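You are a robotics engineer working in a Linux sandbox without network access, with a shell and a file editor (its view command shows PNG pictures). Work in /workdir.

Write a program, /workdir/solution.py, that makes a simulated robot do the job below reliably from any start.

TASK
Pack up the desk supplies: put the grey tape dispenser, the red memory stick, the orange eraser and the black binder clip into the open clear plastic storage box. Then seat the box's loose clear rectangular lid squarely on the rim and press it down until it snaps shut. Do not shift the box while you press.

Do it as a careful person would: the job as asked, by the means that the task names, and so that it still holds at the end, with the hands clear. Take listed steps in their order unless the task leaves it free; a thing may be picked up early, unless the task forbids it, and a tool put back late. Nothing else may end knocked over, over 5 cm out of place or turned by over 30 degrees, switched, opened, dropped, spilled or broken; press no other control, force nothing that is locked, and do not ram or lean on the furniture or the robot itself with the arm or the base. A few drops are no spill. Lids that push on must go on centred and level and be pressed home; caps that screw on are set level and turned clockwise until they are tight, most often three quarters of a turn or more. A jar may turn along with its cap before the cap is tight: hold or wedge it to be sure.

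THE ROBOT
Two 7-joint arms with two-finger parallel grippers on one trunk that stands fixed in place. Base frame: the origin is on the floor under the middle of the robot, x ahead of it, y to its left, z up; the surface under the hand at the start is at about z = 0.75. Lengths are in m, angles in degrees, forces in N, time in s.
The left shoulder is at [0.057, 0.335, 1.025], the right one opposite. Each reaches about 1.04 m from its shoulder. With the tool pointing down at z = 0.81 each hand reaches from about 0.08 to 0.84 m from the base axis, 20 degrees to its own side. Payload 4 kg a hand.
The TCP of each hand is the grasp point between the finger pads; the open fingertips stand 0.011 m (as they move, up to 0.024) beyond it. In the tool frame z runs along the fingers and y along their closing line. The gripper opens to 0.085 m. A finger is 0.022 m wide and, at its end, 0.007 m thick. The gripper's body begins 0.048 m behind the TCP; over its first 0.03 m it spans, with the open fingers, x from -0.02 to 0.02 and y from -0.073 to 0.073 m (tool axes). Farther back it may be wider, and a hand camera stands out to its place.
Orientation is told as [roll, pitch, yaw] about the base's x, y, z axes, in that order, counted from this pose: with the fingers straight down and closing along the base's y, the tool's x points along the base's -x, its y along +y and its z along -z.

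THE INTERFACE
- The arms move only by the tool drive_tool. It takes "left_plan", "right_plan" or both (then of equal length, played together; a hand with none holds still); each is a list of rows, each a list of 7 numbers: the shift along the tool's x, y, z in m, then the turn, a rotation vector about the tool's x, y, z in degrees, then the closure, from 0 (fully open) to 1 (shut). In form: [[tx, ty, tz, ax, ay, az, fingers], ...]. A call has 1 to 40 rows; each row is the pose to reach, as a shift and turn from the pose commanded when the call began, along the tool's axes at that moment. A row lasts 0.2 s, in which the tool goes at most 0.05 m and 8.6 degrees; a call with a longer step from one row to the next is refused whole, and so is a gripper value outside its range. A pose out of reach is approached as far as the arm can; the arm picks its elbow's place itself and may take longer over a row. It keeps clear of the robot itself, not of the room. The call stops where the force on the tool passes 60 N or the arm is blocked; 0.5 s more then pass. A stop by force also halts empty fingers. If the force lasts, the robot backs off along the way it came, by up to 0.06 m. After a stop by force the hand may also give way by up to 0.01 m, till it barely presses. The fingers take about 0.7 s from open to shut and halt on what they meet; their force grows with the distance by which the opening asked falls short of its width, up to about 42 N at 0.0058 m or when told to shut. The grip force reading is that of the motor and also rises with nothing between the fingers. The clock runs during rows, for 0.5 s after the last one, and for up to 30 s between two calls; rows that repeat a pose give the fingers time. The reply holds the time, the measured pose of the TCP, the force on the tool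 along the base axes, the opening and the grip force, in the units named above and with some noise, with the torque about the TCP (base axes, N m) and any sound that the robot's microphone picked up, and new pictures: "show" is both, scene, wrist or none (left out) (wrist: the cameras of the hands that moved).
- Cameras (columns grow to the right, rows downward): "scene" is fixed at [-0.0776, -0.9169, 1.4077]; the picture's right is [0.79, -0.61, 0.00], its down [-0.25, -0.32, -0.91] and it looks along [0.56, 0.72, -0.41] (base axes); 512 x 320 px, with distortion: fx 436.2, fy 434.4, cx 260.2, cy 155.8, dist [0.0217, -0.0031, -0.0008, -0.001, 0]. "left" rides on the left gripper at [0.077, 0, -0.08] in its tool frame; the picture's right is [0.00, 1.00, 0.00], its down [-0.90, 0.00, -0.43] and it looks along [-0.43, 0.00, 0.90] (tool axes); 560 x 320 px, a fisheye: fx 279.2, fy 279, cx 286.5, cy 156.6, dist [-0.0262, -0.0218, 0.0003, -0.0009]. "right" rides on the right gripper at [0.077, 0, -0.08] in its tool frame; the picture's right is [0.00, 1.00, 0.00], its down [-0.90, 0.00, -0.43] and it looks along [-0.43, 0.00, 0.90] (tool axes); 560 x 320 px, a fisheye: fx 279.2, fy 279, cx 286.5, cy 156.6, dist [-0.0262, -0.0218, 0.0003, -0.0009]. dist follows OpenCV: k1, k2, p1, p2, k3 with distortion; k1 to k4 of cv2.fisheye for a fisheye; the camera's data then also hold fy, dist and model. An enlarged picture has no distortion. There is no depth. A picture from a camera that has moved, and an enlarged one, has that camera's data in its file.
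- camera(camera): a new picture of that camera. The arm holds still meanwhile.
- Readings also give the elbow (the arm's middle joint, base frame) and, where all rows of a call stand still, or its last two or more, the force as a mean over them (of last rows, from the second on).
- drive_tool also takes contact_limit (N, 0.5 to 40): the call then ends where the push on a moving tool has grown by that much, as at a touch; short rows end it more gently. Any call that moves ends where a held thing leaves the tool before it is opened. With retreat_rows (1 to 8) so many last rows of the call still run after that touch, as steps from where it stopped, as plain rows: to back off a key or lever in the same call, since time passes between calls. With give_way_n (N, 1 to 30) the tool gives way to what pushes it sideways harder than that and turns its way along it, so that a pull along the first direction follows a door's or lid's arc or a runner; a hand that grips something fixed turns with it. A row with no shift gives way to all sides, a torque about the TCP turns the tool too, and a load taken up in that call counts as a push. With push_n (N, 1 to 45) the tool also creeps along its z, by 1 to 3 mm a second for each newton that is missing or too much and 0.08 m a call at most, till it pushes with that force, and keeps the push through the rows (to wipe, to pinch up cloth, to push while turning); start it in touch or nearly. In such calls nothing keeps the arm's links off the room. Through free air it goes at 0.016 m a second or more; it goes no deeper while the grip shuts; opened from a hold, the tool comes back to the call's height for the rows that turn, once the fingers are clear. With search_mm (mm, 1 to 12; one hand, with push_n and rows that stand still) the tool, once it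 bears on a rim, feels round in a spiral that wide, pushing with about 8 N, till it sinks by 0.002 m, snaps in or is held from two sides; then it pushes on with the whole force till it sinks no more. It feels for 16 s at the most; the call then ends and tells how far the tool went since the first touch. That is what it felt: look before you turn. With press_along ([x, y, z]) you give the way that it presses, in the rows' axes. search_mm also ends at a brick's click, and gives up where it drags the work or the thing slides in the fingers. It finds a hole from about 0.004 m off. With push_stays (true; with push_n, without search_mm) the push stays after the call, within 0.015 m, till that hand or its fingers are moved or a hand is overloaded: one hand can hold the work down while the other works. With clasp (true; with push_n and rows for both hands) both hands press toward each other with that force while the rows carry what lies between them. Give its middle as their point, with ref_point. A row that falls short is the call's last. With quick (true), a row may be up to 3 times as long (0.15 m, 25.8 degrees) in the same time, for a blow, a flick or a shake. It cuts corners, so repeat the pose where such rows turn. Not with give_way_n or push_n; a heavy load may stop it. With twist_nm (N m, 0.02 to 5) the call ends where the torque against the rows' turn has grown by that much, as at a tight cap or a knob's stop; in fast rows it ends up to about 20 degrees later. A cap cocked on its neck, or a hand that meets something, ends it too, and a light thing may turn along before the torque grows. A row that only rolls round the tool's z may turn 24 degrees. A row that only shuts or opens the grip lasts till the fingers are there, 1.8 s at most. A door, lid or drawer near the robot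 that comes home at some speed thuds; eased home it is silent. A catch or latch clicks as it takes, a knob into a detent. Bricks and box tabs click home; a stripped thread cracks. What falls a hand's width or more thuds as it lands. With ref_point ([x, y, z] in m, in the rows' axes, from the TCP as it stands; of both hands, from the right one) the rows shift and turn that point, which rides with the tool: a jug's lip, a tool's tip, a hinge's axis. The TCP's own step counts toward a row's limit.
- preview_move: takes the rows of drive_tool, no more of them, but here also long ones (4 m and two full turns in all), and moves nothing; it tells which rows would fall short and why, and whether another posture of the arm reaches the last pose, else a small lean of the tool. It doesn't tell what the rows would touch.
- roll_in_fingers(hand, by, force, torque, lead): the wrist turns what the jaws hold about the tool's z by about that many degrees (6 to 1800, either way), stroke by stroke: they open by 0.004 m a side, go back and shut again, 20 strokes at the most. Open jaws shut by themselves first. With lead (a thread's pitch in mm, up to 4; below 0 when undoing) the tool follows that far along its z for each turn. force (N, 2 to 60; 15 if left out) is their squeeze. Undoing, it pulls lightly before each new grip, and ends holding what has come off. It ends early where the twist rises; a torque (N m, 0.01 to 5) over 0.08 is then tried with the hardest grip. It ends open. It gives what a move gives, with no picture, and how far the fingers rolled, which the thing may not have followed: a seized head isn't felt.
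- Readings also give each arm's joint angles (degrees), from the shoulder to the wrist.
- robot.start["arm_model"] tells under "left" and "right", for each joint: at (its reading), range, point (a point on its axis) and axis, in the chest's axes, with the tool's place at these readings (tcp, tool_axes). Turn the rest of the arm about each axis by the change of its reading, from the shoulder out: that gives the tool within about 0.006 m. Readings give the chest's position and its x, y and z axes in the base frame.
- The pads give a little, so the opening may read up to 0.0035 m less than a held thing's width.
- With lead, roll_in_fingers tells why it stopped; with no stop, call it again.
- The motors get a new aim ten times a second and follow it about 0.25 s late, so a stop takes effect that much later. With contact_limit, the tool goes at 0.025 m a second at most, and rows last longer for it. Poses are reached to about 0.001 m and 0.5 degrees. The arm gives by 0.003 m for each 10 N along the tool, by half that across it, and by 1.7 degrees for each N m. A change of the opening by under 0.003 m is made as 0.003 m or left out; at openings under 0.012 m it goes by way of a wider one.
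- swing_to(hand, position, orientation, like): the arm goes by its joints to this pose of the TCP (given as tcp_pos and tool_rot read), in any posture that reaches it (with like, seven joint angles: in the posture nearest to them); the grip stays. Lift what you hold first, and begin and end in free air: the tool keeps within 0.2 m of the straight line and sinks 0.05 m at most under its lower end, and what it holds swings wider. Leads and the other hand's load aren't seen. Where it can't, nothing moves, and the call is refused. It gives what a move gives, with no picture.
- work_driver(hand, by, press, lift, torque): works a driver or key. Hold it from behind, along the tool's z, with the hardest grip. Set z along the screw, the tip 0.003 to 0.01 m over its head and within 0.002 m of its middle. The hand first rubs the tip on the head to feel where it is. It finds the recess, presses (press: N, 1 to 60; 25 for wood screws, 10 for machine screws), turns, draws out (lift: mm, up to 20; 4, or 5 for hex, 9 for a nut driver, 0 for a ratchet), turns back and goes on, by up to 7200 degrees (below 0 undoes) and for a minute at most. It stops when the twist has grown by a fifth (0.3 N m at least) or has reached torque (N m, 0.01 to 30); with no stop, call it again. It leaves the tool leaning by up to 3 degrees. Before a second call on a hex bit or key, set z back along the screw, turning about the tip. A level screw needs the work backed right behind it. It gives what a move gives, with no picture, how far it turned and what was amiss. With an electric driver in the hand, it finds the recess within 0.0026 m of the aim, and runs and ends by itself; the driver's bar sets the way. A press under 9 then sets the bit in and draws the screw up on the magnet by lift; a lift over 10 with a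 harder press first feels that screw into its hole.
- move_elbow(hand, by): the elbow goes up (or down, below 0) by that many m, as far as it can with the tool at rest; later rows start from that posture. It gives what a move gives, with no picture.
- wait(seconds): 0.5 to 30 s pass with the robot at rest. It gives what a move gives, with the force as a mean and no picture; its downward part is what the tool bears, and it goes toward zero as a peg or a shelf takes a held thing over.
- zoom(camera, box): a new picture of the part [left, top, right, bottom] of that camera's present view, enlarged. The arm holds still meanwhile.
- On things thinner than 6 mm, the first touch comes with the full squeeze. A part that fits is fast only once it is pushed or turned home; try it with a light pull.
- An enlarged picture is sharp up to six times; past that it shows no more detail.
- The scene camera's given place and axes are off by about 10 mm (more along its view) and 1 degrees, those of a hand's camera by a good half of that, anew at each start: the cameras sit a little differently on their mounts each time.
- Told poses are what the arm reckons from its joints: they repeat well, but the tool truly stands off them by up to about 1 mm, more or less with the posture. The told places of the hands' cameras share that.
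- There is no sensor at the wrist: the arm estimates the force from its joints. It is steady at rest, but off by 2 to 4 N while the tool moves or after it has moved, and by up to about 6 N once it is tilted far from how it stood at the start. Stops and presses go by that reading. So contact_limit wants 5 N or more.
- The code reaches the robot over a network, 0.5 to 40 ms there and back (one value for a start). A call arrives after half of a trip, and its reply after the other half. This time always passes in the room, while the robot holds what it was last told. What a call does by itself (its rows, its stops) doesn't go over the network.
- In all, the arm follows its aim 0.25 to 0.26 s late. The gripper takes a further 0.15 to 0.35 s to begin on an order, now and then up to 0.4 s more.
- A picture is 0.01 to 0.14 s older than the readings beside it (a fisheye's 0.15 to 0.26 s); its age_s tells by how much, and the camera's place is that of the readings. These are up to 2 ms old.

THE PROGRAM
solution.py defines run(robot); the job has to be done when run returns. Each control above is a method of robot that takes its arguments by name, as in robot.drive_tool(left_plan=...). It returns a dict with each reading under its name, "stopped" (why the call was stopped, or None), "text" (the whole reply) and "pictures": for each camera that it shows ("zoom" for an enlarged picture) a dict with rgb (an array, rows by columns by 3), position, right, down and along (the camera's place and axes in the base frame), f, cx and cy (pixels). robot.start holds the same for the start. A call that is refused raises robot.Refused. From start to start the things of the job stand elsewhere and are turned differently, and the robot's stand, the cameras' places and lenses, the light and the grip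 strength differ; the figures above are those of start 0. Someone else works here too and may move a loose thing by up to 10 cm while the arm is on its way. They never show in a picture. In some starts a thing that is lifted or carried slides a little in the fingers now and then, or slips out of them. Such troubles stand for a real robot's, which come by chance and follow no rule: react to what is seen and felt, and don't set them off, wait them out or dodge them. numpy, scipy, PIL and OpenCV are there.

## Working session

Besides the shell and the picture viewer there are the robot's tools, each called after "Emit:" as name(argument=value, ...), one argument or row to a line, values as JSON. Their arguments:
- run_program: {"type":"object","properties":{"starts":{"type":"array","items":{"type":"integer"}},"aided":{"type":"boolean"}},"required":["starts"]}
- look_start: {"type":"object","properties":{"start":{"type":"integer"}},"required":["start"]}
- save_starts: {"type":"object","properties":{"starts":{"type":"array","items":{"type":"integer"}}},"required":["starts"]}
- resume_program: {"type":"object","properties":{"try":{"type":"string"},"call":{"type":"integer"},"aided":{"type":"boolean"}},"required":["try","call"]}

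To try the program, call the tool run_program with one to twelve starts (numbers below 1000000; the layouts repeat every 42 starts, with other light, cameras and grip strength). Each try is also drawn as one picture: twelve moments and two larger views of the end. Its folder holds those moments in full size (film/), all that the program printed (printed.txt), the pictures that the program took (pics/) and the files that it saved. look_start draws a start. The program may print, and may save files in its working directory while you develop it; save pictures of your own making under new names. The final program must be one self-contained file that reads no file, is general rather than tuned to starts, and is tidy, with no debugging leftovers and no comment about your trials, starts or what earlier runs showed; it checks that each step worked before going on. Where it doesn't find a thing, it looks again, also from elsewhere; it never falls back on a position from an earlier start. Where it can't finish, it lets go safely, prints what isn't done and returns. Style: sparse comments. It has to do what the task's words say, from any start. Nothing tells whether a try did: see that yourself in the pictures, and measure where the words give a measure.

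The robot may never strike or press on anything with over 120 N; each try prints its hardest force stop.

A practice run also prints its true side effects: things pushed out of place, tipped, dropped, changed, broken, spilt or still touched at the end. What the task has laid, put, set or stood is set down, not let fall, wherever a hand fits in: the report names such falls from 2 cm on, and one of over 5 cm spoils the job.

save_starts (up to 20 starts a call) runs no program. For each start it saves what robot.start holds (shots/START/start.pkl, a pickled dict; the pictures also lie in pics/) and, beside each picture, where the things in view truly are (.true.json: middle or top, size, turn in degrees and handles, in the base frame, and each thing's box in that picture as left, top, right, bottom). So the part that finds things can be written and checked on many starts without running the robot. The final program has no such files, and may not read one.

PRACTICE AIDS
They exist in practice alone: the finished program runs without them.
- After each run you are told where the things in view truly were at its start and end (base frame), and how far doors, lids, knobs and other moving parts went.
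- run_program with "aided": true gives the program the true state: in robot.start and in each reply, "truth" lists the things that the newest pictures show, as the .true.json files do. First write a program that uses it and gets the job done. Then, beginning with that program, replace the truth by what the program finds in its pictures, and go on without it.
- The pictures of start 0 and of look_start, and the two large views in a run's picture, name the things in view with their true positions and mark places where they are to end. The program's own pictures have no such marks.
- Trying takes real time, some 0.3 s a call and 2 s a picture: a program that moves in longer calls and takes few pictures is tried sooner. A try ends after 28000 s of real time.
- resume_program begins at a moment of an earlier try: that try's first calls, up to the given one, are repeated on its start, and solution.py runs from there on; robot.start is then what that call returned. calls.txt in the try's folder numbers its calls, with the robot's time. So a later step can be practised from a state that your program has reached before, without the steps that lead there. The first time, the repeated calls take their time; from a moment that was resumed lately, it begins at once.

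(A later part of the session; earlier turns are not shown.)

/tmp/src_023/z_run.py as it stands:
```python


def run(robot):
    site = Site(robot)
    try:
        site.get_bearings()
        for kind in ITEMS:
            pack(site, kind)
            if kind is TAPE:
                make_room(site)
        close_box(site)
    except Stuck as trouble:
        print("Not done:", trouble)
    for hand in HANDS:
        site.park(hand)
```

```bash
cd /workdir; cat src/i_close.py src/z_run.py; cat dev/build.py dev/debug.py dev/odd.py dev/lg.py
```

```text
# ---------------------------------------------------------------- closing

CLASP_GAP, CLASP_SQUEEZE = 0.012, 0.0045
LONGEST_SLIDE = 0.14


def touch_poses(hand, spots, width):
    """Tool places and axes that put the fingertips on these spots, leaning as reach demands."""
    arm = bearing(spots[0] - SHOULDER[hand]) + 0 * LEANS
    axes = attitude(arm, LEANS, arm)
    places = np.array(spots)[:, None] - axes @ (-PAD_HALF_WIDTH, 0, fingertip(width))
    raised = places + UP * max(TRAVEL_FLOOR - spots[0][2], 0.03)
    margin = reach_margin(hand, np.vstack([places, raised]), axes, STRETCH).min(0)
    best = (np.minimum(margin, 0.015) - 0.0002 * abs(LEANS - 12)).argmax()
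    return places[:, best], raised[:, best], axes[best]


def slide_lid(site, target):
    """Draws the lid over the desk under the open fingertips."""
    arms, lid = site.arms, site.lid
    hand, shift = nearer_hand(lid.xy), target.centre - lid.centre
    shift /= np.ceil(np.linalg.norm(shift) / LONGEST_SLIDE)
    start = point(lid.xy, lid.top)
    (start, _), (above, _), axes = touch_poses(hand, [start, start + shift], FULL_OPENING)
    site.make_way(hand)
    arms.closure[hand] = 0.0
    if not site.travel(hand, above, axes) or has_moved(site.snap(hand), lid):
        return
    arms.move(hand, start + 0.012 * UP, axes, step=0.02, contact_limit=GUARD)
    arms.move(hand, start - 0.005 * UP, step=0.002, contact_limit=6)
    touch = arms.pose(hand)[0]
    note('touch', touch - start, arms.force(hand))
    if abs(touch[2] - start[2]) < 0.004:
        arms.move(hand, touch - 0.002 * UP, step=0.002)
        arms.move(hand, touch - 0.002 * UP + shift, step=0.015)
        site.lid = lid.at(lid.xy + (arms.pose(hand)[0] - touch)[:2], lid.yaw)
    arms.move(hand, point(arms.pose(hand)[0], above[2]))


class Clasp:
    """The lid between the sides of both hands' shut fingers; it is too wide for one gripper."""

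    def __init__(self, site, style, leans):
        self.site, self.arms, self.style, self.leans = site, site.arms, style, leans
        self.lid = site.lid

    def poses(self, lid, gap=-CLASP_SQUEEZE):
        return {hand: clasp_poses(hand, lid, self.style, self.leans[hand], gap) for hand in HANDS}

    @staticmethod
    def raised(lid):
        return lid.at(lid.xy, lid.yaw, CARRIED_FOOT)

    def holds(self):
        span = np.linalg.norm(self.arms.pose("left")[0] - self.arms.pose("right")[0])
        (left, _), (right, _) = self.poses(self.lid).values()
        note('clasp', span - np.linalg.norm(left - right), self.arms.force('left'), self.arms.force('right'), self.lid)
        return span - np.linalg.norm(left - right) > 0.7 * CLASP_SQUEEZE

    def take(self):
        site, arms, lid = self.site, self.arms, self.lid
        site.make_way("left")
        for hand, pose in self.poses(self.raised(lid), CLASP_GAP).items():
            arms.closure[hand] = 1.0
            if not site.travel(hand, *pose):
                return False
        if lid.foot == DESK and has_moved(site.snap("left"), lid):
            return False
        if arms.move_both(self.poses(lid, CLASP_GAP), step=0.01, rest=1, contact_limit=GUARD):
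            arms.move_both(self.poses(lid), step=0.003, rest=1)
            if self.holds():
                return True
        self.let_go()
        return False

    def carry(self, target, step=0.02):
        start = self.lid
        twist = clasp_axis(target, self.style) - clasp_axis(start, self.style)
        shift = target.centre - start.centre
        rows = int(1.5 * max(np.linalg.norm(shift) / step, abs(twist) / 3)) + 2
        eased = (1 - np.cos(np.linspace(0, np.pi, rows + 1)[1:])) / 2
        return self.follow([start.at(start.xy + t * shift[:2], start.yaw + t * twist, start.foot + t * shift[2]) for t in eased])

    def follow(self, way):
        poses = [self.poses(lid) for lid in way]
        arrived = self.arms.play({hand: [pose[hand] for pose in poses] for hand in HANDS})
        self.lid = way[-1]
        if not arrived:
            moved = np.mean([self.arms.pose(hand)[0] - poses[-1][hand][0] for hand in HANDS], 0)
            self.lid = min(way, key=lambda lid: np.linalg.norm(lid.centre - way[-1].centre - moved))
        return self.holds() and arrived

    def bring(self, target):
        return (self.carry(self.raised(self.lid)) and self.carry(self.raised(target))
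                and self.carry(target.at(target.xy, target.yaw, target.foot + 0.012), 0.012)
                and self.carry(target.at(target.xy, target.yaw, target.foot - 0.001), 0.003))

    def let_go(self):
        self.arms.move_both(self.poses(self.lid, CLASP_GAP), step=0.004)
        self.arms.move_both(self.poses(self.raised(self.lid), CLASP_GAP), step=0.02)


def move_lid(site, target, style, leans):
    """Carries the lid to the target; if the arms don't get there, it goes back to where it lay."""
    clasp, start = Clasp(site, style, leans), site.lid
    if not clasp.take():
        site.failed += clasp.poses(start).values()
        return
    if not clasp.bring(target) and clasp.holds() and clasp.lid.foot > target.foot + 0.012:
        site.failed += clasp.poses(target).values()
        clasp.bring(start)
    clasp.let_go()
    site.lid = clasp.lid.at(clasp.lid.xy, clasp.lid.yaw, SEATED_FOOT if site.in_box(clasp.lid) else DESK)


class Presser:
    """The right hand's shut fingertips on the lid as it lies on the box."""

    HAND, FEEL, GIVE_PER_NEWTON, NO_LID = "right", 5.0, 0.001, -0.005

    def __init__(self, site):
        self.arms = site.arms
        self.sides = heading(site.box.yaw + np.arange(0.0, 360, 90))
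        middle = point(site.box.xy, SEATED_FOOT + LID.size[2])
        spots = [middle, *(middle + self.sides * np.array([[0.075], [0.05], [0.075], [0.05]]))]
        (self.middle, *self.edges), (self.above, *_), self.axes = touch_poses(self.HAND, spots, 0.0)

    def press(self, spot, force=FEEL, drag=None):
        """Pushes straight down, draws the lid along if asked, and tells how far above its seat it stands there."""
        arms, hand = self.arms, self.HAND
        arms.move(hand, spot + 0.014 * UP, self.axes, step=0.02, contact_limit=GUARD)
        arms.move(hand, spot - (0.002 + self.GIVE_PER_NEWTON * force) * UP, step=0.002, contact_limit=force)
        touch = arms.pose(hand)[0]
        note('pressed', force, touch - spot, arms.force(hand), arms.snapped)
        if drag is not None:
            arms.move(hand, touch - 0.009 * UP, step=0.003)
            arms.move(hand, touch - 0.009 * UP + drag, step=0.001, rest=1)
            note('slid', arms.pose(hand)[0] - touch, arms.force(hand))
        arms.move(hand, point(arms.aim[hand][0], spot[2] + 0.016), step=0.01)
        return touch[2] - spot[2]

    def square_up(self):
        """A side that stands high rides on the rim, and drops when the lid is drawn that way. True once it lies level."""
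        for _ in range(4):
            rises = np.array([self.press(edge) for edge in self.edges])
            way = (rises - np.roll(rises, 2) > 0.0016) @ self.sides
            note('square up', rises * 1000, way)
            if rises.min() < self.NO_LID:
                break
            if self.arms.snapped or not way.any():
                return rises.mean() < 0.003
            self.press(self.middle - 0.025 * way, drag=0.006 * way)
        return False

    def push_home(self):
        return any(self.press(self.middle, force) < 0.003 and self.arms.snapped for force in (20, 38))


def press_lid(site):
    """Squares the lid on the rim and presses it home; True once it has snapped shut."""
    arms, presser = site.arms, Presser(site)
    site.make_way(presser.HAND)
    arms.closure[presser.HAND] = 1.0
    if not site.travel(presser.HAND, presser.above, presser.axes):
        return False
    rise = presser.press(presser.middle)
    if rise < presser.NO_LID:
        site.lid.foot = DESK
    shut = presser.NO_LID <= rise < 0.001 and presser.push_home()
    level = not shut and presser.NO_LID <= rise < 0.012 and presser.square_up()
    shut = shut or (level and presser.push_home())
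    arms.move(presser.HAND, presser.above, presser.axes, step=0.02)
    if level and not shut:
        site.locate_lid()
        if apart(site.lid, site.box) < 0.004:
            raise Stuck("the lid is pressed flat on the box, but no snap was heard")
    return shut


def close_box(site):
    site.arms.snapped = False
    for _ in range(14):
        if site.lid.foot == DESK:
            site.locate_box()
        site.locate_lid()
        step = plan_lid(site.lid, site.box, site.clutter, site.front_edge, site.failed)
        if step is None:
            raise Stuck("the lid can't be brought onto the box")
        target, clasp = step
        if clasp is None:
            slide_lid(site, target)
        else:
            move_lid(site, target, *clasp)
        if site.lid.foot > DESK and press_lid(site):
            return
    raise Stuck("the lid did not snap shut")


def run(robot):
    site = Site(robot)
    undone = [f"pack the {kind.name}" for kind in ITEMS] + ["close the box"]
    try:
        site.get_bearings()
        for kind in ITEMS * 2:
            if f"pack the {kind.name}" in undone and pack(site, kind):
                undone.remove(f"pack the {kind.name}")
                if kind is TAPE:
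                    make_room(site)
        close_box(site)
        undone.pop()
    except Stuck as trouble:
        print("Stopped:", trouble)
    for hand in HANDS:
        site.park(hand)
    print("Not done: " + ", ".join(undone) if undone else "The box is packed and shut.")
import sys,os,re
src=''.join(open('/workdir/src/'+f).read() for f in sorted(os.listdir('/workdir/src')) if f.endswith('.py'))
if sys.argv[1]=='final':
    src=''.join(l for l in src.splitlines(True) if not re.match(r'\s*note\(',l))
else:
    src+=open('/workdir/dev/debug.py').read()
    for f in sys.argv[2:]: src+=open(f).read()
compile(src,'solution.py','exec')
open('/workdir/solution.py','w').write(src); print(len(src.splitlines()),'lines')


# ================= DEV ONLY
import pickle, time, traceback
DBG = dict(truth={}, pics=[], n=0, t=0.0, last=None)
def _true(th):
    t = DBG['truth'].get('box lid' if th.name == 'lid' else th.name)
    return t and th.at(t['centre'], t['yaw'] + 90 * (th.name == CLIP.name))
def _fmt(v):
    if isinstance(v, Thing):
        s = f'<{v.name[:6]} {v.xy[0]:.3f},{v.xy[1]:.3f},{wrap(v.yaw):.0f}'
        t = _true(v)
        if t: s += f' err {(v.xy[0]-t.xy[0])*1e3:.1f},{(v.xy[1]-t.xy[1])*1e3:.1f},{wrap(v.yaw-t.yaw,180 if v.size[0]>0.2 else 360):.1f}'
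        return s + '>'
    if isinstance(v, (float, np.floating)): return f'{v:.4g}' if abs(v) > 1 else f'{v:.4f}'
    if isinstance(v, np.ndarray): return '[' + ' '.join(f'{x:.3g}' for x in v.ravel()) + ']'
    if isinstance(v, tuple): return '(' + ' '.join(map(_fmt, v)) + ')'
    return str(v)
LOG = []
def note(*a, site=None):
    LOG.append(f"#{DBG['n']} t{DBG['t']:.0f} " + ' '.join(map(_fmt, a)))
    if site: DBG['site'] = site
class Proxy:
    def __init__(s, r): s.r = r; s.start = r.start; s.seen(r.start, 'start', {})
    def seen(s, rep, name, k):
        for t in rep.get('truth') or []:
            o = DBG['truth'].get(t['name'])
            if o and t['name'] in ('storage box', 'box lid', *[i.name for i in ITEMS]):
                d = np.subtract(t['centre'], o['centre'])
                if np.linalg.norm(d) > 0.0025 or abs(wrap(t['yaw'] - o['yaw'])) > 2:
                    note('   TRUE', t['name'], t['centre'], t['yaw'], 'tilt', t.get('tilt'), t.get('foot_top_z'))
            DBG['truth'][t['name']] = t
        if 'left_tcp_pos' in rep: DBG['last'] = rep; DBG['t'] = rep['t']
        odd = [l for l in rep.get('text', '').split('\n') if l and not l.startswith(('t:', 'left_', 'right_', 'chest', 'left joints', 'right joints'))]
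        if odd and name not in ('camera', 'start'):
            note('   SAYS', name, ' | '.join(odd)[:260], *[(h[0], np.array(rep[h + '_tcp_pos']), np.array(rep[h + '_ft_force']), np.round(rep[h + '_joint angles'])) for h in HANDS if h + '_plan' in k])
        for h in HANDS:
            if h + '_plan' in k and rep[h + '_joint angles'][5] < 0: note('   WRIST', h, np.round(rep[h + '_joint angles']))
        if name == 'camera':
            h = k['camera']; r = DBG['last']
            DBG['pics'].append(dict(n=DBG['n'], hand=h, pic=rep['pictures'][h], pose=(np.array(r[h + '_tcp_pos']), from_rpy(r[h + '_tool_rot'])), width=r[h + '_width'], truth=dict(DBG['truth'])))
    def __getattr__(s, name):
        f = getattr(s.r, name)
        if name == 'Refused': return f
        def call(**k):
            DBG['n'] += 1
            rep = f(**k); s.seen(rep, name, k); return rep
        return call
_run = run
def run(robot):
    t0 = time.process_time()
    try: _run(Proxy(robot))
    except Exception: LOG.append(traceback.format_exc()); print(LOG[-1][-600:])
    open('log.txt', 'w').write('\n'.join(LOG) + '\n')
    s = DBG.get('site')
    pickle.dump(dict(pics=DBG['pics'], mounts=s and s.mounts, front_edge=s and s.front_edge), open('pics.pkl', 'wb'))
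    print('calls', DBG['n'], 'pics', len(DBG['pics']), 'cpu', round(time.process_time() - t0))
import sys,re,glob
# anomalies in the logs of a run
for f in sorted(glob.glob(f'/workdir/runs/{sys.argv[1]}*/log.txt'),key=lambda f:int(f.split('start')[1].split('/')[0])):
    L=open(f).read().split('\n'); print('==',f.split('/')[3]); out=[]
    for l in L:
        l=l.replace('the force on the tool changed by as much as was asked; the commanded pose now lies on the row\'s line, as far along as the tool got','LIMIT').replace('drive_tool ','').replace('np.float64','')
        l=re.sub(r'(\d)e-0[4-9]',r'\1e-',re.sub(' +',' ',l)); w=l.split(); 
        if len(w)<3: continue
        keep=False
        if w[2]=='SAYS': keep=not ('LIMIT' in l and any('pressed' in x or 'touch' in x for x in L if x.startswith(w[0]+' '))) and 'heard: snap' not in l; l=re.sub(r' \[[-\d ]+\]\)',')',l)
        elif w[2]=='gripped': keep=abs(float(w[3])-float(w[4]))>0.002
        elif w[2]=='put': keep=abs(float(w[3]))>0.004
        elif w[2]=='close': keep='<' not in l or float(w[-1])>0.5
        elif w[2] in('aside','WRIST','Traceback'): keep=w[2]!='aside'
        elif w[2]=='plan': keep=float(re.search(r'(left|right) \d+ (\S+) (\S+)',l)[3])<0.003; l=l.split('[')[0]
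        elif w[2]=='square': keep=True
        elif w[2]=='survey': keep=w[3]=='0'
        elif w[2]=='outline': keep=float(w[-1])<0.6
        elif w[2]=='pre-grasp': keep='<' not in l
        elif w[2]=='pressed': keep=float(w[3])>10
        if not l.startswith('#'): keep=True
        if keep: out.append(l[:int(sys.argv[2]) if len(sys.argv)>2 else 170])
    print('\n'.join(out))
    lid=[l for l in L if 'TRUE box lid' in l]; print('  last lid:',lid[-1][-60:] if lid else None)
import sys,re
# lg.py run from to [drop regex]
L=open(f'/workdir/runs/{sys.argv[1]}/log.txt').read().split('\n')
a,b=int(sys.argv[2]),int(sys.argv[3]); drop=sys.argv[4] if len(sys.argv)>4 else 'zzzz'
for l in L:
    m=re.match(r'#(\d+)',l)
    if (not m or a<=int(m[1])<=b) and not re.search(drop,l):
        l=l.replace('the force on the tool changed by as much as was asked; the commanded pose now lies on the row\'s line, as far along as the tool got','LIMIT').replace('drive_tool ','').replace('np.float64','')
        print(re.sub(r'(\d)e-0[4-9]',r'\1e-',re.sub(' +',' ',l))[:200])
```

```bash
cd /workdir; python dev/build.py dev; cat dev/t_reg.py; cat dev/pics.py
```

```text
1609 lines
exec(open('/workdir/dev/common.py').read())
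import itertools
np.set_printoptions(suppress=True,linewidth=200,precision=2)
kinds=[k for k in (CLIP,ERASER,STICK,TAPE) if k.name[0] in sys.argv[1]]
src=itertools.chain(oldpics(),allpics()) if len(sys.argv)<3 else allpics(sys.argv[2])
R={k.name:[] for k in kinds}; F={k.name:[] for k in kinds}
for lab,p,m in src:
    v=None; cam=np.array(p['pic']['position'])
    if cam[2]>1.1 or p['width']<0.08: continue
    for k in kinds:
        t=p['truth'].get(k.name)
        if not t or not 0.7<t['centre'][2]<0.8: continue
        T=true(p,k); v=v or mkview(p,m,p['width'])
        aim=v.on_level(v.middle[None],DESK)[0]
        if np.linalg.norm(T.xy-aim[:2])>0.09:
            f=[x for x in find_item(v,k,aim,0.14,0.001) if np.linalg.norm(x[0].xy-T.xy)>0.05] if k is not TAPE else []
            if f: F[k.name].append((round(f[0][1],2),lab))
            continue
        if np.isnan(v.sample(grid(T.xy,T.size[:2]/2+0.003,0.004,T.top,T.yaw))).mean()>0.02: continue
        f=find_item(v,k,T.xy,0.14,0.001)
        if not f: print('MISS',k.name,lab); continue
        I,b=f[0]; e=turn_z(-T.yaw)@(I.centre-T.centre)*1000; e[2]=wrap(I.yaw-T.yaw)
        if b>0.5 or abs(e[0])>5 or abs(e[1])>4 or abs(e[2])>10: print('BAD',k.name,lab,e,round(b,2),'inbox' if true(p,BOX).outside(T.centre)<0 else '')
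        else: R[k.name].append((*e,b))
for k,r in R.items():
    r=np.array(r); print(k,len(r),'mean',r.mean(0),'sd',r.std(0),'max',abs(r).max(0),'false',sorted(F[k])[:5])
import sys,pickle,cv2,numpy as np
sys.path.insert(0,'/workdir/dev'); from tile import tile
# usage: pics.py run out cols n1 n2 ...
D=pickle.load(open(f'/workdir/runs/{sys.argv[1]}/pics.pkl','rb'))
ims=[]
for p in D['pics']:
    if len(sys.argv)<4 or str(p['n']) in sys.argv[3:]:
        im=np.array(p['pic']['rgb'])[...,::-1].copy(); cv2.putText(im,f"{p['n']} {p['hand']}",(5,18),0,.6,(0,255,255),1); ims.append(im)
c=int(sys.argv[2]); tile(ims,c,'/workdir/viz/p.png',*( (560,320) if c<=3 else (350,200)))
```

Emit:
run_program(
  starts=[12,13,14,15,16,17,18,19,20],
  aided=true,
)

```text
start 12: the program ran to its end; ended at 362 s after 165 calls; force stops 0; side effects: none; picture: runs/036_start12/film.png
truly, at the start (base frame, m): tape dispenser middle [0.492, -0.242, 0.786], turned 48.0 degrees; storage box middle [0.761, -0.063, 0.801], turned 27.0 degrees; memory stick middle [0.548, 0.213, 0.755], turned -144.0 degrees; eraser middle [0.643, -0.227, 0.756], turned -172.0 degrees; binder clip middle [0.678, 0.326, 0.758], turned 48.0 degrees
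truly, at the end (base frame, m): tape dispenser middle [0.726, -0.039, 0.79], turned 29.0 degrees; storage box middle [0.763, -0.062, 0.801], turned 27.0 degrees; memory stick middle [0.841, -0.051, 0.759], turned 146.0 degrees; eraser middle [0.762, -0.096, 0.76], turned -63.0 degrees; binder clip middle [0.805, -0.078, 0.762], turned 36.0 degrees
truly, parts that move: stapler arm turns from -22 (shut) to 0 (open) degrees: -22 at the start, -22 to -22 on the way, -22 at the end; clip box lid turns from 0 (shut) to 150 (open) degrees: -0 at the start, -0 to -0 on the way, -0 at the end; clear report folder cover flap turns from 0 (shut) to 180 (open) degrees: -0 at the start, -0 to -0 on the way, -0 at the end; left cable flap turns from 0 (shut) to 100 (open) degrees: -0 at the start, -0 to -0 on the way, -0 at the end
The box is packed and shut.
calls 165 pics 40 cpu 21

start 13: the program ran to its end; ended at 434 s after 188 calls; force stops 0; side effects: none; picture: runs/036_start13/film.png
truly, at the start (base frame, m): tape dispenser middle [0.497, -0.207, 0.786], turned -74.0 degrees; storage box middle [0.748, -0.036, 0.801], turned 93.0 degrees; memory stick middle [0.702, 0.354, 0.755], turned 108.0 degrees; eraser middle [0.594, 0.037, 0.756], turned -16.0 degrees; binder clip middle [0.653, 0.177, 0.758], turned 107.0 degrees
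truly, at the end (base frame, m): tape dispenser middle [0.712, -0.058, 0.79], turned 95.0 degrees; storage box middle [0.748, -0.035, 0.801], turned 94.0 degrees; memory stick middle [0.782, 0.03, 0.759], turned -78.0 degrees; eraser middle [0.778, -0.037, 0.76], turned 4.0 degrees; binder clip middle [0.785, -0.096, 0.762], turned 97.0 degrees; clear report folder cover flap middle [0.643, -0.626, 0.754], turned to -0.0 degrees (shut 0.0, open 180.0); report folder middle [0.643, -0.627, 0.753], turned 90.0 degrees
truly, parts that move: clear report folder cover flap turns from 0 (shut) to 180 (open) degrees: -0 at the start, -0 to -0 on the way, -0 at the end; stapler arm turns from -22 (shut) to 0 (open) degrees: -22 at the start, -22 to -22 on the way, -22 at the end; clip box lid turns from 0 (shut) to 150 (open) degrees: -0 at the start, -0 to -0 on the way, -0 at the end
The box is packed and shut.
calls 188 pics 39 cpu 25

start 14: the program ran to its end; ended at 393 s after 179 calls; force stops 0; side effects: none; picture: runs/036_start14/film.png
truly, at the start (base frame, m): tape dispenser middle [0.543, -0.511, 0.786], turned -40.0 degrees; storage box middle [0.768, -0.08, 0.801], turned -2.0 degrees; memory stick middle [0.698, 0.136, 0.755], turned -120.0 degrees; eraser middle [0.572, -0.223, 0.756], turned 113.0 degrees; binder clip middle [0.53, 0.159, 0.758], turned -105.0 degrees
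truly, at the end (base frame, m): tape dispenser middle [0.749, -0.117, 0.79], turned -3.0 degrees; storage box middle [0.768, -0.079, 0.801], turned -2.0 degrees; memory stick middle [0.763, -0.05, 0.759], turned -93.0 degrees; eraser middle [0.845, -0.049, 0.76], turned -88.0 degrees; binder clip middle [0.811, -0.049, 0.762], turned 172.0 degrees
truly, parts that move: stapler arm turns from -22 (shut) to 0 (open) degrees: -22 at the start, -22 to -22 on the way, -22 at the end; clip box lid turns from 0 (shut) to 150 (open) degrees: -0 at the start, -0 to -0 on the way, -0 at the end; clear report folder cover flap turns from 0 (shut) to 180 (open) degrees: -0 at the start, -0 to -0 on the way, -0 at the end; display book cover flap turns from 0 (shut) to 180 (open) degrees: -0 at the start, -0 to -0 on the way, -0 at the end; left cable flap turns from 0 (shut) to 100 (open) degrees: -0 at the start, -0 to -0 on the way, -0 at the end
The box is packed and shut.
calls 179 pics 45 cpu 25

start 15: the program ran to its end; ended at 460 s after 200 calls; force stops 0; side effects: none; picture: runs/036_start15/film.png
truly, at the start (base frame, m): tape dispenser middle [0.602, -0.472, 0.786], turned 145.0 degrees; storage box middle [0.84, -0.139, 0.801], turned -112.0 degrees; memory stick middle [0.599, 0.226, 0.755], turned 178.0 degrees; eraser middle [0.61, -0.23, 0.756], turned -55.0 degrees; binder clip middle [0.648, 0.378, 0.758], turned 2.0 degrees
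truly, at the end (base frame, m): tape dispenser middle [0.796, -0.143, 0.79], turned -113.0 degrees; storage box middle [0.841, -0.132, 0.801], turned -113.0 degrees; memory stick middle [0.897, -0.072, 0.759], turned 150.0 degrees; eraser middle [0.868, -0.147, 0.76], turned -23.0 degrees; binder clip middle [0.889, -0.107, 0.762], turned 71.0 degrees
truly, parts that move: stapler arm turns from -22 (shut) to 0 (open) degrees: -22 at the start, -22 to -22 on the way, -22 at the end; clip box lid turns from 0 (shut) to 150 (open) degrees: -0 at the start, -0 to -0 on the way, -0 at the end; clear report folder cover flap turns from 0 (shut) to 180 (open) degrees: -0 at the start, -0 to -0 on the way, -0 at the end; display book cover flap turns from 0 (shut) to 180 (open) degrees: -0 at the start, -0 to -0 on the way, -0 at the end; left cable flap turns from 0 (shut) to 100 (open) degrees: -0 at the start, -0 to -0 on the way, -0 at the end
The box is packed and shut.
calls 200 pics 46 cpu 34

start 16: the program ran to its end; ended at 347 s after 157 calls; force stops 0; side effects: none; picture: runs/036_start16/film.png
truly, at the start (base frame, m): tape dispenser middle [0.688, -0.396, 0.786], turned 109.0 degrees; storage box middle [0.653, -0.137, 0.801], turned 87.0 degrees; memory stick middle [0.676, 0.222, 0.755], turned 164.0 degrees; eraser middle [0.518, -0.226, 0.756], turned -102.0 degrees; binder clip middle [0.594, 0.033, 0.758], turned 153.0 degrees
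truly, at the end (base frame, m): tape dispenser middle [0.616, -0.161, 0.79], turned -94.0 degrees; storage box middle [0.653, -0.137, 0.801], turned 87.0 degrees; memory stick middle [0.685, -0.081, 0.759], turned 168.0 degrees; eraser middle [0.69, -0.168, 0.76], turned -94.0 degrees; binder clip middle [0.683, -0.143, 0.772], turned 82.0 degrees
truly, parts that move: stapler arm turns from -22 (shut) to 0 (open) degrees: -22 at the start, -22 to -22 on the way, -22 at the end; clip box lid turns from 0 (shut) to 150 (open) degrees: -0 at the start, -0 to -0 on the way, -0 at the end; clear report folder cover flap turns from 0 (shut) to 180 (open) degrees: -0 at the start, -0 to -0 on the way, -0 at the end; left cable flap turns from 0 (shut) to 100 (open) degrees: -0 at the start, -0 to -0 on the way, -0 at the end
The box is packed and shut.
calls 157 pics 39 cpu 23

start 17: the program ran to its end; ended at 459 s after 202 calls; force stops 0; side effects: none; picture: runs/036_start17/film.png
truly, at the start (base frame, m): tape dispenser middle [0.498, -0.324, 0.786], turned -38.0 degrees; storage box middle [0.573, 0.017, 0.801], turned -9.0 degrees; memory stick middle [0.607, 0.205, 0.755], turned 14.0 degrees; eraser middle [0.571, -0.185, 0.756], turned -148.0 degrees; binder clip middle [0.634, 0.378, 0.758], turned 15.0 degrees
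truly, at the end (base frame, m): tape dispenser middle [0.545, -0.015, 0.79], turned -10.0 degrees; storage box middle [0.574, 0.017, 0.801], turned -9.0 degrees; memory stick middle [0.646, 0.029, 0.759], turned -84.0 degrees; eraser middle [0.591, 0.048, 0.76], turned -99.0 degrees; binder clip middle [0.536, 0.054, 0.762], turned -8.0 degrees; clear report folder cover flap middle [0.643, -0.626, 0.754], turned to -0.0 degrees (shut 0.0, open 180.0); report folder middle [0.643, -0.627, 0.753], turned 90.0 degrees
truly, parts that move: clear report folder cover flap turns from 0 (shut) to 180 (open) degrees: -0 at the start, -0 to -0 on the way, -0 at the end; stapler arm turns from -22 (shut) to 0 (open) degrees: -22 at the start, -22 to -22 on the way, -22 at the end; clip box lid turns from 0 (shut) to 150 (open) degrees: -0 at the start, -0 to -0 on the way, -0 at the end
The box is packed and shut.
calls 202 pics 42 cpu 26

start 18: the program ran to its end; ended at 436 s after 190 calls; force stops 0; side effects: none; picture: runs/036_start18/film.png
truly, at the start (base frame, m): tape dispenser middle [0.517, -0.436, 0.786], turned 131.0 degrees; storage box middle [0.738, -0.055, 0.801], turned 155.0 degrees; memory stick middle [0.557, 0.28, 0.755], turned 128.0 degrees; eraser middle [0.514, -0.119, 0.756], turned -62.0 degrees; binder clip middle [0.532, 0.165, 0.758], turned 6.0 degrees
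truly, at the end (base frame, m): tape dispenser middle [0.705, -0.082, 0.79], turned -26.0 degrees; storage box middle [0.737, -0.056, 0.801], turned 155.0 degrees; memory stick middle [0.818, -0.063, 0.759], turned -138.0 degrees; eraser middle [0.747, -0.029, 0.76], turned 65.0 degrees; binder clip middle [0.715, -0.01, 0.762], turned 155.0 degrees
truly, parts that move: stapler arm turns from -22 (shut) to 0 (open) degrees: -22 at the start, -22 to -22 on the way, -22 at the end; clip box lid turns from 0 (shut) to 150 (open) degrees: -0 at the start, -0 to -0 on the way, -0 at the end; clear report folder cover flap turns from 0 (shut) to 180 (open) degrees: -0 at the start, -0 to -0 on the way, -0 at the end; display book cover flap turns from 0 (shut) to 180 (open) degrees: -0 at the start, -0 to -0 on the way, -0 at the end; left cable flap turns from 0 (shut) to 100 (open) degrees: -0 at the start, -0 to -0 on the way, -0 at the end
The box is packed and shut.
calls 190 pics 47 cpu 27

start 19: the program ran to its end; ended at 860 s after 620 calls; force stops 0; side effects: none; picture: runs/036_start19/film.png
truly, at the start (base frame, m): tape dispenser middle [0.701, -0.395, 0.786], turned 19.0 degrees; storage box middle [0.801, -0.068, 0.801], turned 130.0 degrees; memory stick middle [0.559, 0.313, 0.755], turned -133.0 degrees; eraser middle [0.505, -0.062, 0.756], turned 41.0 degrees; binder clip middle [0.559, 0.436, 0.758], turned -44.0 degrees
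truly, at the end (base frame, m): tape dispenser middle [0.747, -0.078, 0.79], turned -51.0 degrees; storage box middle [0.788, -0.069, 0.801], turned 131.0 degrees; memory stick middle [0.855, -0.105, 0.759], turned -154.0 degrees; eraser middle [0.818, -0.058, 0.76], turned -140.0 degrees; binder clip middle [0.797, -0.035, 0.767], turned 112.0 degrees; box lid middle [0.697, 0.115, 0.806], turned -177.0 degrees
truly, parts that move: stapler arm turns from -22 (shut) to 0 (open) degrees: -22 at the start, -22 to -22 on the way, -22 at the end; clip box lid turns from 0 (shut) to 150 (open) degrees: -0 at the start, -0 to -0 on the way, -0 at the end; clear report folder cover flap turns from 0 (shut) to 180 (open) degrees: -0 at the start, -0 to -0 on the way, -0 at the end; left cable flap turns from 0 (shut) to 100 (open) degrees: -0 at the start, -0 to -0 on the way, -0 at the end
Stopped: the lid did not snap shut
Not done: close the box
calls 620 pics 248 cpu 63

start 20: the program ran to its end; ended at 416 s after 189 calls; force stops 0; side effects: none; picture: runs/036_start20/film.png
truly, at the start (base frame, m): tape dispenser middle [0.557, -0.336, 0.786], turned -30.0 degrees; storage box middle [0.752, 0.008, 0.801], turned 2.0 degrees; memory stick middle [0.517, 0.24, 0.755], turned -85.0 degrees; eraser middle [0.564, -0.133, 0.756], turned -128.0 degrees; binder clip middle [0.575, 0.313, 0.758], turned -72.0 degrees
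truly, at the end (base frame, m): tape dispenser middle [0.733, -0.031, 0.79], turned 1.0 degrees; storage box middle [0.753, 0.008, 0.801], turned 2.0 degrees; memory stick middle [0.829, 0.038, 0.759], turned -109.0 degrees; eraser middle [0.746, 0.037, 0.76], turned -88.0 degrees; binder clip middle [0.807, 0.037, 0.766], turned -15.0 degrees
truly, parts that move: stapler arm turns from -22 (shut) to 0 (open) degrees: -22 at the start, -22 to -22 on the way, -22 at the end; clip box lid turns from 0 (shut) to 150 (open) degrees: -0 at the start, -0 to -0 on the way, -0 at the end; clear report folder cover flap turns from 0 (shut) to 180 (open) degrees: -0 at the start, -0 to -0 on the way, -0 at the end; left cable flap turns from 0 (shut) to 100 (open) degrees: -0 at the start, -0 to -0 on the way, -0 at the end
The box is packed and shut.
calls 189 pics 51 cpu 24
```

```bash
cd /workdir; python dev/odd.py 036 150 | awk '/start19/{s=1} /start20/{s=0} !s' | head -120
```

```text
== 036_start12
#162 t356 pressed 20 [0.000508 0.000471 3.85e-] [1 0.2 1.7] True
  last lid: UE box lid [0.762, -0.062, 0.851] -152 tilt 0 [0.846, 0.856]
== 036_start13
#65 t152 gripped 0.0000 0.0190 <memory 0.702,0.355,109 err -3.6,-78.8,2.7>
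#166 t382 square up [4.36 2.26 0.0598 2.26] [-0.0647 0.998 0]
#183 t422 square up [-0.44 -0.24 -0.14 -0.24] [0 0 0]
#185 t429 pressed 20 [0.000226 -2.81e- -4.02e-] [-1.1 2.3 1.8] True
  last lid: RUE box lid [0.747, -0.037, 0.851] -86 tilt 0 [0.846, 0.856]
== 036_start14
#33 t66 SAYS stopped in row 11 (right hand): LIMIT (r [0.543 -0.507 0.824] [-1.4 -0.2 -0.1])
#176 t388 pressed 20 [7.56e- 0.000478 -0.000162] [0.2 0.9 0.5] True
  last lid: RUE box lid [0.767, -0.079, 0.851] 178 tilt 0 [0.846, 0.856]
== 036_start15
#58 t127 plan memory stick left 0 -0.0373 -0.0050 
#105 t228 plan binder clip left 0 -0.0236 -0.0015 
#110 t246 gripped 0.0000 0.0320 <binder 0.649,0.378,93 err 40.7,-79.5,18.5>
#116 t256 plan binder clip left 0 -0.0222 -0.0015 
#125 t287 put 0.0042 0.0319 [-0.7 0.8 4.3] <binder 0.591,-0.055,-180 err -2.5,0.0,0.0>
#197 t455 pressed 20 [0.000856 0.000558 0.000708] [-3.8 -0.7 4.8] True
  last lid: RUE box lid [0.84, -0.133, 0.851] -113 tilt 0 [0.846, 0.856]
== 036_start16
#63 t145 gripped 0.0000 0.0190 <memory 0.677,0.223,164 err 80.2,-38.3,3.2>
#154 t342 pressed 20 [-0.000212 0.00083 -0.000364] [-0.6 -1.2 2.1] True
  last lid: RUE box lid [0.653, -0.137, 0.851] -93 tilt 0 [0.846, 0.857]
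== 036_start17
#33 t69 SAYS stopped in row 11 (right hand): LIMIT (r [0.497 -0.324 0.814] [-1.8 -0.4 2.7])
#48 t101 SAYS stopped in row 13 (right hand): LIMIT (r [0.549 0.0192 0.795] [-0.8 -0.2 -3.4])
#48 t101 put 0.0071 0.0579 [-0.8 -0.2 -3.4] <tape d 0.549,0.020,-9 err -2.2,0.8,0.0>
#95 t207 put 0.0051 0.0221 [-0.8 -0.3 4.4] <eraser 0.590,0.045,-99 err -1.2,-2.0,-0.1>
#180 t406 square up [6.44 3.44 3.44 6.64] [-0.824 1.15 0]
#197 t448 square up [0.536 0.736 0.636 0.736] [0 0 0]
#199 t454 pressed 20 [-0.000397 -0.000198 0.000836] [-0.7 -1.4 1.3] True
  last lid: TRUE box lid [0.574, 0.017, 0.851] 171 tilt 0 [0.846, 0.856]
== 036_start18
#27 t52 survey 0
#48 t101 put 0.0062 0.0580 [0.4 -2.1 3.9] <tape d 0.716,-0.044,-25 err -1.0,0.6,-0.2>
#187 t431 pressed 20 [9.54e- 8.39e- -0.00024] [0.7 -1.8 3.2] True
  last lid: RUE box lid [0.737, -0.056, 0.852] -25 tilt 0 [0.846, 0.858]
== 036_start20
#186 t411 pressed 20 [0.000244 3.36e- -0.000163] [0.5 0.4 3.9] True
  last lid: RUE box lid [0.753, 0.008, 0.851] -178 tilt 0 [0.846, 0.856]
```

```bash
cd /workdir; grep -n "lid plan" runs/036_start19/log.txt | head -3; python dev/lg.py 036_start19 125 290 'moved\?' | head -120
```

```text
86:#143 t326 lid plan 0.0020 ([0.753 0.25] 90.22 0.7500 None)
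93:#156 t352 lid plan 0.0077 ([0.603 0.25] 240.3 0.7500 ((0 0) {'left': np.float64(21.0), 'right': np.float64(36.0)}))
106:#173 t395 lid plan 0.0200 ([0.789 -0.0695] 130.8 0.8460 ((1 0) {'left': np.float64(42.0), 'right': np.float64(30.0)}))
#125 t280 pre-grasp <binder 0.560,0.439,48 err 0.6,3.1,1.6> 0.1849
#128 t289 gripped 0.0323 0.0320 <binder 0.560,0.439,46 err 1.5,2.7,0.9>
#129 t290 eased 0.0323 19.5
#130 t290 TRUE binder clip [0.559, 0.436, 0.886] -45 tilt 1 [0.877, 0.895]
#131 t292 TRUE binder clip [0.766, -0.026, 0.895] 108 tilt 21 [0.876, 0.913]
#133 t299 TRUE binder clip [0.801, -0.04, 0.773] 108 tilt 21 [0.755, 0.792]
#133 t304 put 0.0017 0.0320 [-0.1 0.5 -0.1] <binder 0.797,-0.040,-159 err -3.9,0.4,3.5>
#134 t304 TRUE binder clip [0.797, -0.035, 0.767] 112 tilt 28 [0.75, 0.784]
#138 t318 close look binder clip <binder 0.796,-0.037,-152 err -0.6,-2.2,6.1> 0.0946
#138 t318 follow box <storag 0.789,-0.070,131 err 0.9,-1.3,-0.2> 0.6698
#140 t320 outline right <storag 0.789,-0.069,131 err 0.5,-0.5,-0.2> 0.8868
#143 t326 outline left <lid 0.820,0.221,90 err 0.3,0.8,0.2> 0.8636
#143 t326 lid plan 0.0020 ([0.753 0.25] 90.22 0.7500 None)
#147 t336 SAYS stopped in row 9 (left hand): LIMIT (l [0.827 0.22 0.773] [-0.6 0.6 -0.2] [6 67 -5 45 6 49 -2])
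#147 t336 touch [-6.5e- -0.000253 -0.000726] [-0.6 0.6 -0.2]
#149 t336 TRUE box lid [0.754, 0.249, 0.755] -90 tilt 0 [0.75, 0.76]
#153 t345 outline right <storag 0.789,-0.070,131 err 1.4,-1.5,-0.3> 0.8962
#156 t352 outline left <lid 0.754,0.250,90 err 0.5,0.6,0.3> 0.8818
#156 t352 lid plan 0.0077 ([0.603 0.25] 240.3 0.7500 ((0 0) {'left': (21.0), 'right': (36.0)}))
#161 t368 clasp 0.0094 [-0.4 5.2 0.6] [0.3 -4.8 2.4] <lid 0.754,0.250,90 err -1.5,-0.4,-0.7>
#162 t368 TRUE box lid [0.754, 0.25, 0.885] -90 tilt 0 [0.879, 0.891]
#162 t371 clasp 0.0095 [-1 7 -0.4] [0.3 -4.5 -0.2] <lid 0.754,0.250,90 err -0.5,-0.4,0.3>
#163 t371 TRUE box lid [0.604, 0.251, 0.886] -120 tilt 1 [0.878, 0.893]
#163 t375 clasp 0.0094 [3.4 7.6 -0.9] [-2.3 -6.6 -0.1] <lid 0.603,0.250,60 err -1.0,-1.0,0.3>
#164 t375 TRUE box lid [0.604, 0.251, 0.767] -120 tilt 1 [0.759, 0.775]
#164 t379 clasp 0.0092 [2.6 6.3 0.4] [-1.9 -5.3 1.5] <lid 0.603,0.250,60 err -1.0,-1.0,0.3>
#165 t379 TRUE box lid [0.604, 0.251, 0.756] -120 tilt 0 [0.75, 0.761]
#165 t381 clasp 0.0093 [3.1 7.2 -0.5] [-2.8 -5.6 5] <lid 0.603,0.250,60 err -1.0,-1.0,0.3>
#170 t389 outline right <storag 0.789,-0.069,131 err 0.5,-0.5,-0.2> 0.8774
#173 t395 outline left <lid 0.603,0.251,60 err 0.0,0.7,0.1> 0.8545
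#173 t395 lid plan 0.0200 ([0.789 -0.0695] 130.8 0.8460 ((1 0) {'left': (42.0), 'right': (30.0)}))
#178 t416 clasp 0.0087 [-6.6 2.9 0.3] [4.9 -1.8 2] <lid 0.603,0.251,60 err -1.0,1.7,1.1>
#179 t416 TRUE box lid [0.604, 0.25, 0.886] -121 tilt 1 [0.88, 0.893]
#179 t419 clasp 0.0085 [-5.3 1.8 -0.8] [4.3 -3.6 0.3] <lid 0.603,0.251,60 err -1.0,0.7,1.1>
#180 t419 TRUE box lid [0.707, 0.073, 0.886] 179 tilt 0 [0.88, 0.892]
#181 t426 TRUE box lid [0.716, 0.051, 0.885] 174 tilt 1 [0.878, 0.892]
#181 t428 SAYS left hand out of reach, approached as far as the arm can: row 3 (row 3: joint 7 at its end (1 is at the shoulder); short by 0.014 m and 3.0 degrees) (l [0.713 0.144 0.903] [-0.6 2.6 -0.
#181 t428 clasp 0.0094 [-0.6 2.6 -0.9] [-0.8 -2.1 1.7] <lid 0.721,0.046,-10 err 5.5,-4.7,-3.7>
#181 t428 clasp 0.0094 [-0.6 2.6 -0.9] [-0.8 -2.1 1.7] <lid 0.721,0.046,-10 err 5.5,-4.7,-3.7>
#182 t429 SAYS left hand out of reach, approached as far as the arm can: row 1 (row 1: joint 7 at its end (1 is at the shoulder); short by 0.013 m and 3.0 degrees) (l [0.714 0.144 0.903] [-0.8 3.9 -1]
#182 t429 clasp 0.0098 [-0.8 3.9 -1] [-0.9 -3.6 1.6] <lid 0.721,0.046,-10 err 4.5,-3.7,-3.7>
#183 t429 TRUE box lid [0.712, 0.062, 0.829] 179 tilt 34 [0.747, 0.911]
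#183 t430 SAYS left hand out of reach, approached as far as the arm can: row 2 (row 2: joint 7 at its end (1 is at the shoulder); short by 0.004 m and 1.0 degrees) (l [0.715 0.144 0.903] [0.4 0.1 -0.1
#184 t430 TRUE box lid [0.697, 0.115, 0.806] -177 tilt 40 [0.75, 0.862]
#184 t430 SAYS left hand out of reach, approached as far as the arm can: row 1 (row 1: joint 7 at its end (1 is at the shoulder); short by 0.01 m and 2.0 degrees) (l [0.718 0.146 0.904] [0.6 0.7 0.2] 
#185 t431 SAYS left hand out of reach, approached as far as the arm can: row 1 (row 1: joint 7 at its end (1 is at the shoulder); short by 0.034 m and 5.0 degrees) (l [0.715 0.149 0.908] [0.3 0.5 -0.6
#187 t434 outline right <storag 0.789,-0.070,131 err 0.7,-0.8,-0.2> 0.8491
#189 t439 SAYS left hand out of reach, approached as far as the arm can: row 1 (row 1: joint 7 at its end (1 is at the shoulder); short by 0.011 m and 6.0 degrees) (l [0.715 0.148 0.909] [-0.4 0.6 -0.
#191 t444 SAYS left hand out of reach, approached as far as the arm can: row 16 (row 16: joint 5, 7 at its end (1 is at the shoulder); short by 0.013 m and 7.0 degrees) (l [0.796 0.031 0.932] [-0.4 0 
#191 t444 WRIST left [25 53 6 50 175 -47 175]
#192 t444 outline left <lid 0.834,0.023,99 err 137.1,-91.5,-83.6> 0.0000
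#193 t446 WRIST left [56 48 58 49 157 -77 137]
#195 t449 SAYS left hand out of reach, approached as far as the arm can: row 10 (row 10: joint 5, 7 at its end (1 is at the shoulder); short by 0.024 m and 6.0 degrees) (l [0.801 -0.0983 0.929] [-1.4 
#195 t449 WRIST left [33 60 7 39 175 -45 175]
#196 t449 outline left <lid 0.858,-0.148,43 err 161.0,-262.9,40.3> 0.1909
#197 t450 SAYS left hand out of reach, approached as far as the arm can: row 1 (row 1: joint 5, 7 at its end (1 is at the shoulder); short by 0.03 m and 6.0 degrees) (l [0.798 -0.0972 0.93] [-0.9 1.1 
#197 t450 WRIST left [33 60 7 40 175 -45 175]
#199 t451 SAYS left hand out of reach, approached as far as the arm can: row 1 (row 1: joint 5, 7 at its end (1 is at the shoulder); short by 0.009 m and 3.0 degrees) (l [0.796 -0.0973 0.928] [-1.2 1.
#199 t451 WRIST left [34 60 8 41 176 -45 175]
#200 t451 outline left <lid 0.836,-0.118,41 err 138.6,-232.7,37.9> 0.4455
#201 t453 SAYS left hand out of reach, approached as far as the arm can: row 4 (row 4: joint 5, 7 at its end (1 is at the shoulder); short by 0.013 m and 1.0 degrees) (l [0.695 0.0323 0.928] [-0.7 0.5
#201 t453 WRIST left [32 40 9 81 175 -29 176]
#203 t455 SAYS left hand out of reach, approached as far as the arm can: row 1 (row 1: joint 5, 7 at its end (1 is at the shoulder); short by 0.012 m and 1.0 degrees) (l [0.691 0.0513 0.928] [0.2 0 0.
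#203 t455 WRIST left [31 39 10 82 175 -30 176]
#204 t455 outline left <lid 0.711,0.136,3 err 14.3,21.3,0.3> 0.2727
#205 t458 WRIST left [74 25 69 90 176 -63 131]
#207 t461 SAYS left hand out of reach, approached as far as the arm can: row 10 (row 10: joint 5, 7 at its end (1 is at the shoulder); short by 0.035 m and 7.0 degrees) (l [0.755 0.043 0.939] [-0.8 1.
#207 t461 WRIST left [27 50 8 54 176 -52 175]
#208 t461 outline left <lid 0.811,0.014,116 err 113.6,-100.8,-66.9> 0.1727
#209 t461 SAYS left hand out of reach, approached as far as the arm can: row 1 (row 1: joint 5, 7 at its end (1 is at the shoulder); short by 0.04 m and 6.0 degrees) (l [0.752 0.0442 0.941] [0.3 1.2 0
#209 t461 WRIST left [27 49 8 56 176 -52 175]
#211 t462 SAYS left hand out of reach, approached as far as the arm can: row 1 (row 1: joint 5, 7 at its end (1 is at the shoulder); short by 0.013 m and 1.0 degrees) (l [0.739 0.0607 0.94] [0 0.3 -0.
#211 t462 WRIST left [26 46 8 61 176 -48 176]
#212 t462 outline left <lid 0.712,0.137,3 err 14.5,21.7,0.5> 0.3182
#213 t463 SAYS left hand out of reach, approached as far as the arm can: row 2 (row 2: joint 5, 7 at its end (1 is at the shoulder); short by 0.034 m and 1.0 degrees) (l [0.736 0.091 0.938] [0.7 1 -0.
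#213 t463 WRIST left [25 44 9 66 175 -46 175]
#215 t464 SAYS left hand out of reach, approached as far as the arm can: row 1 (row 1: joint 5, 7 at its end (1 is at the shoulder); short by 0.019 m and 3.0 degrees) (l [0.727 0.092 0.936] [-0.6 1.3 
#215 t464 WRIST left [26 43 9 68 176 -44 175]
#216 t464 outline left <lid 0.724,0.108,3 err 26.9,-6.8,0.4> 0.0000
#217 t467 WRIST left [36 50 57 42 157 -83 137]
#219 t470 SAYS left hand out of reach, approached as far as the arm can: row 9 (row 9: joint 5, 7 at its end (1 is at the shoulder); short by 0.006 m and 3.0 degrees) (l [0.672 0.116 0.945] [-1.2 0.5 
#219 t470 WRIST left [27 35 10 81 176 -40 175]
#220 t470 outline left <lid 0.687,0.100,4 err -10.2,-14.7,0.6> 0.4909
#221 t471 SAYS left hand out of reach, approached as far as the arm can: row 1 (row 1: joint 5, 7 at its end (1 is at the shoulder); short by 0.026 m and 6.0 degrees) (l [0.673 0.117 0.946] [-0.9 0.1 
#221 t471 WRIST left [27 35 10 81 175 -41 175]
#223 t472 SAYS left hand out of reach, approached as far as the arm can: row 1 (row 1: joint 5, 7 at its end (1 is at the shoulder); short by 0.009 m and 4.0 degrees) (l [0.672 0.115 0.944] [-1.1 0.2 
#223 t472 WRIST left [27 36 10 81 175 -41 175]
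#224 t472 outline left <lid 0.706,0.101,3 err 9.3,-14.4,0.3> 0.5273
#224 t472 lid plan -0.0015 ([0.603 0.375] 3.349 0.7500 None)
#225 t473 SAYS left hand out of reach, approached as far as the arm can: row 1 (row 1: joint 5, 7 at its end (1 is at the shoulder); short by 0.024 m and 5.0 degrees) (l [0.678 0.11 0.936] [-1.4 0.5 -
#225 t473 WRIST left [27 38 10 78 176 -43 175]
#226 t475 SAYS left hand out of reach, approached as far as the arm can: row 7 (row 7: joint 5, 7 at its end (1 is at the shoulder); short by 0.03 m and 1.0 degrees) (l [0.558 0.291 1.02] [-0.7 1.1 0.
#226 t475 WRIST left [31 13 30 102 175 -44 176]
#228 t478 outline right <storag 0.788,-0.070,131 err 0.4,-1.3,-0.3> 0.8302
#230 t483 SAYS left hand out of reach, approached as far as the arm can: row 2 (row 2: joint 5, 7 at its end (1 is at the shoulder); short by 0.018 m and 3.0 degrees) (l [0.587 0.244 0.998] [-1.3 0.3 
#230 t483 WRIST left [26 19 20 99 175 -41 175]
#232 t484 SAYS left hand out of reach, approached as far as the arm can: row 2 (row 2: joint 5, 7 at its end (1 is at the shoulder); short by 0.021 m and 3.0 degrees) (l [0.602 0.201 0.983] [-0.4 0.5 
#232 t484 WRIST left [28 22 18 97 175 -39 176]
#233 t484 outline left <lid 0.684,0.072,3 err -13.3,-43.4,0.5> 0.0000
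#234 t486 WRIST left [52 47 57 48 159 -81 137]
#236 t489 SAYS left hand out of reach, approached as far as the arm can: row 10 (row 10: joint 5, 7 at its end (1 is at the shoulder); short by 0.028 m and 6.0 degrees) (l [0.849 -0.0626 0.918] [-0.4 
#236 t489 WRIST left [30 60 7 46 175 -30 175]
#237 t489 outline left <lid 0.952,-0.122,94 err 255.4,-236.9,-89.0> 0.2364
#238 t490 SAYS left hand out of reach, approached as far as the arm can: row 1 (row 1: joint 5, 7 at its end (1 is at the shoulder); short by 0.028 m and 5.0 degrees) (l [0.848 -0.0617 0.919] [-0.3 0 
#238 t490 WRIST left [30 60 7 46 175 -30 176]
#240 t491 SAYS left hand out of reach, approached as far as the arm can: row 1 (row 1: joint 5, 7 at its end (1 is at the shoulder); short by 0.009 m and 3.0 degrees) (l [0.848 -0.0617 0.919] [-0.2 0.
#240 t491 WRIST left [30 60 7 46 175 -30 176]
#241 t491 outline left <lid 0.939,-0.109,86 err 242.2,-224.5,83.4> 0.0000
#242 t492 SAYS left hand out of reach, approached as far as the arm can: row 5 (row 5: joint 5, 7 at its end (1 is at the shoulder); short by 0.029 m and 1.0 degrees) (l [0.732 0.0482 0.922] [-0.5 1.6
#242 t492 WRIST left [29 42 8 82 174 -20 176]
#244 t493 SAYS left hand out of reach, approached as far as the arm can: row 1 (row 1: joint 5, 7 at its end (1 is at the shoulder); short by 0.031 m and 5.0 degrees) (l [0.726 0.0553 0.922] [-1.7 0.8
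#244 t493 WRIST left [29 41 9 82 175 -22 176]
#245 t493 outline left <lid 0.725,0.103,24 err 27.9,-12.4,21.4> 0.0000
#246 t496 WRIST left [73 25 69 90 175 -63 132]
#248 t499 SAYS left hand out of reach, approached as far as the arm can: row 10 (row 10: joint 5, 7 at its end (1 is at the shoulder); short by 0.035 m and 7.0 degrees) (l [0.756 0.0441 0.941] [-1 0 0
#248 t499 WRIST left [27 50 8 54 175 -53 176]
#249 t499 outline left <lid 0.812,0.019,115 err 115.1,-95.6,-68.0> 0.0000
#250 t500 SAYS left hand out of reach, approached as far as the arm can: row 1 (row 1: joint 5, 7 at its end (1 is at the shoulder); short by 0.04 m and 6.0 degrees) (l [0.754 0.0451 0.943] [-1.5 0 0.
#250 t500 WRIST left [27 49 8 55 175 -52 176]
#252 t501 SAYS left hand out of reach, approached as far as the arm can: row 1 (row 1: joint 5, 7 at its end (1 is at the shoulder); short by 0.013 m and 1.0 degrees) (l [0.74 0.0609 0.941] [-0.1 2 -0Exception ignored on flushing sys.stdout:
BrokenPipeError: [Errno 32] Broken pipe
```

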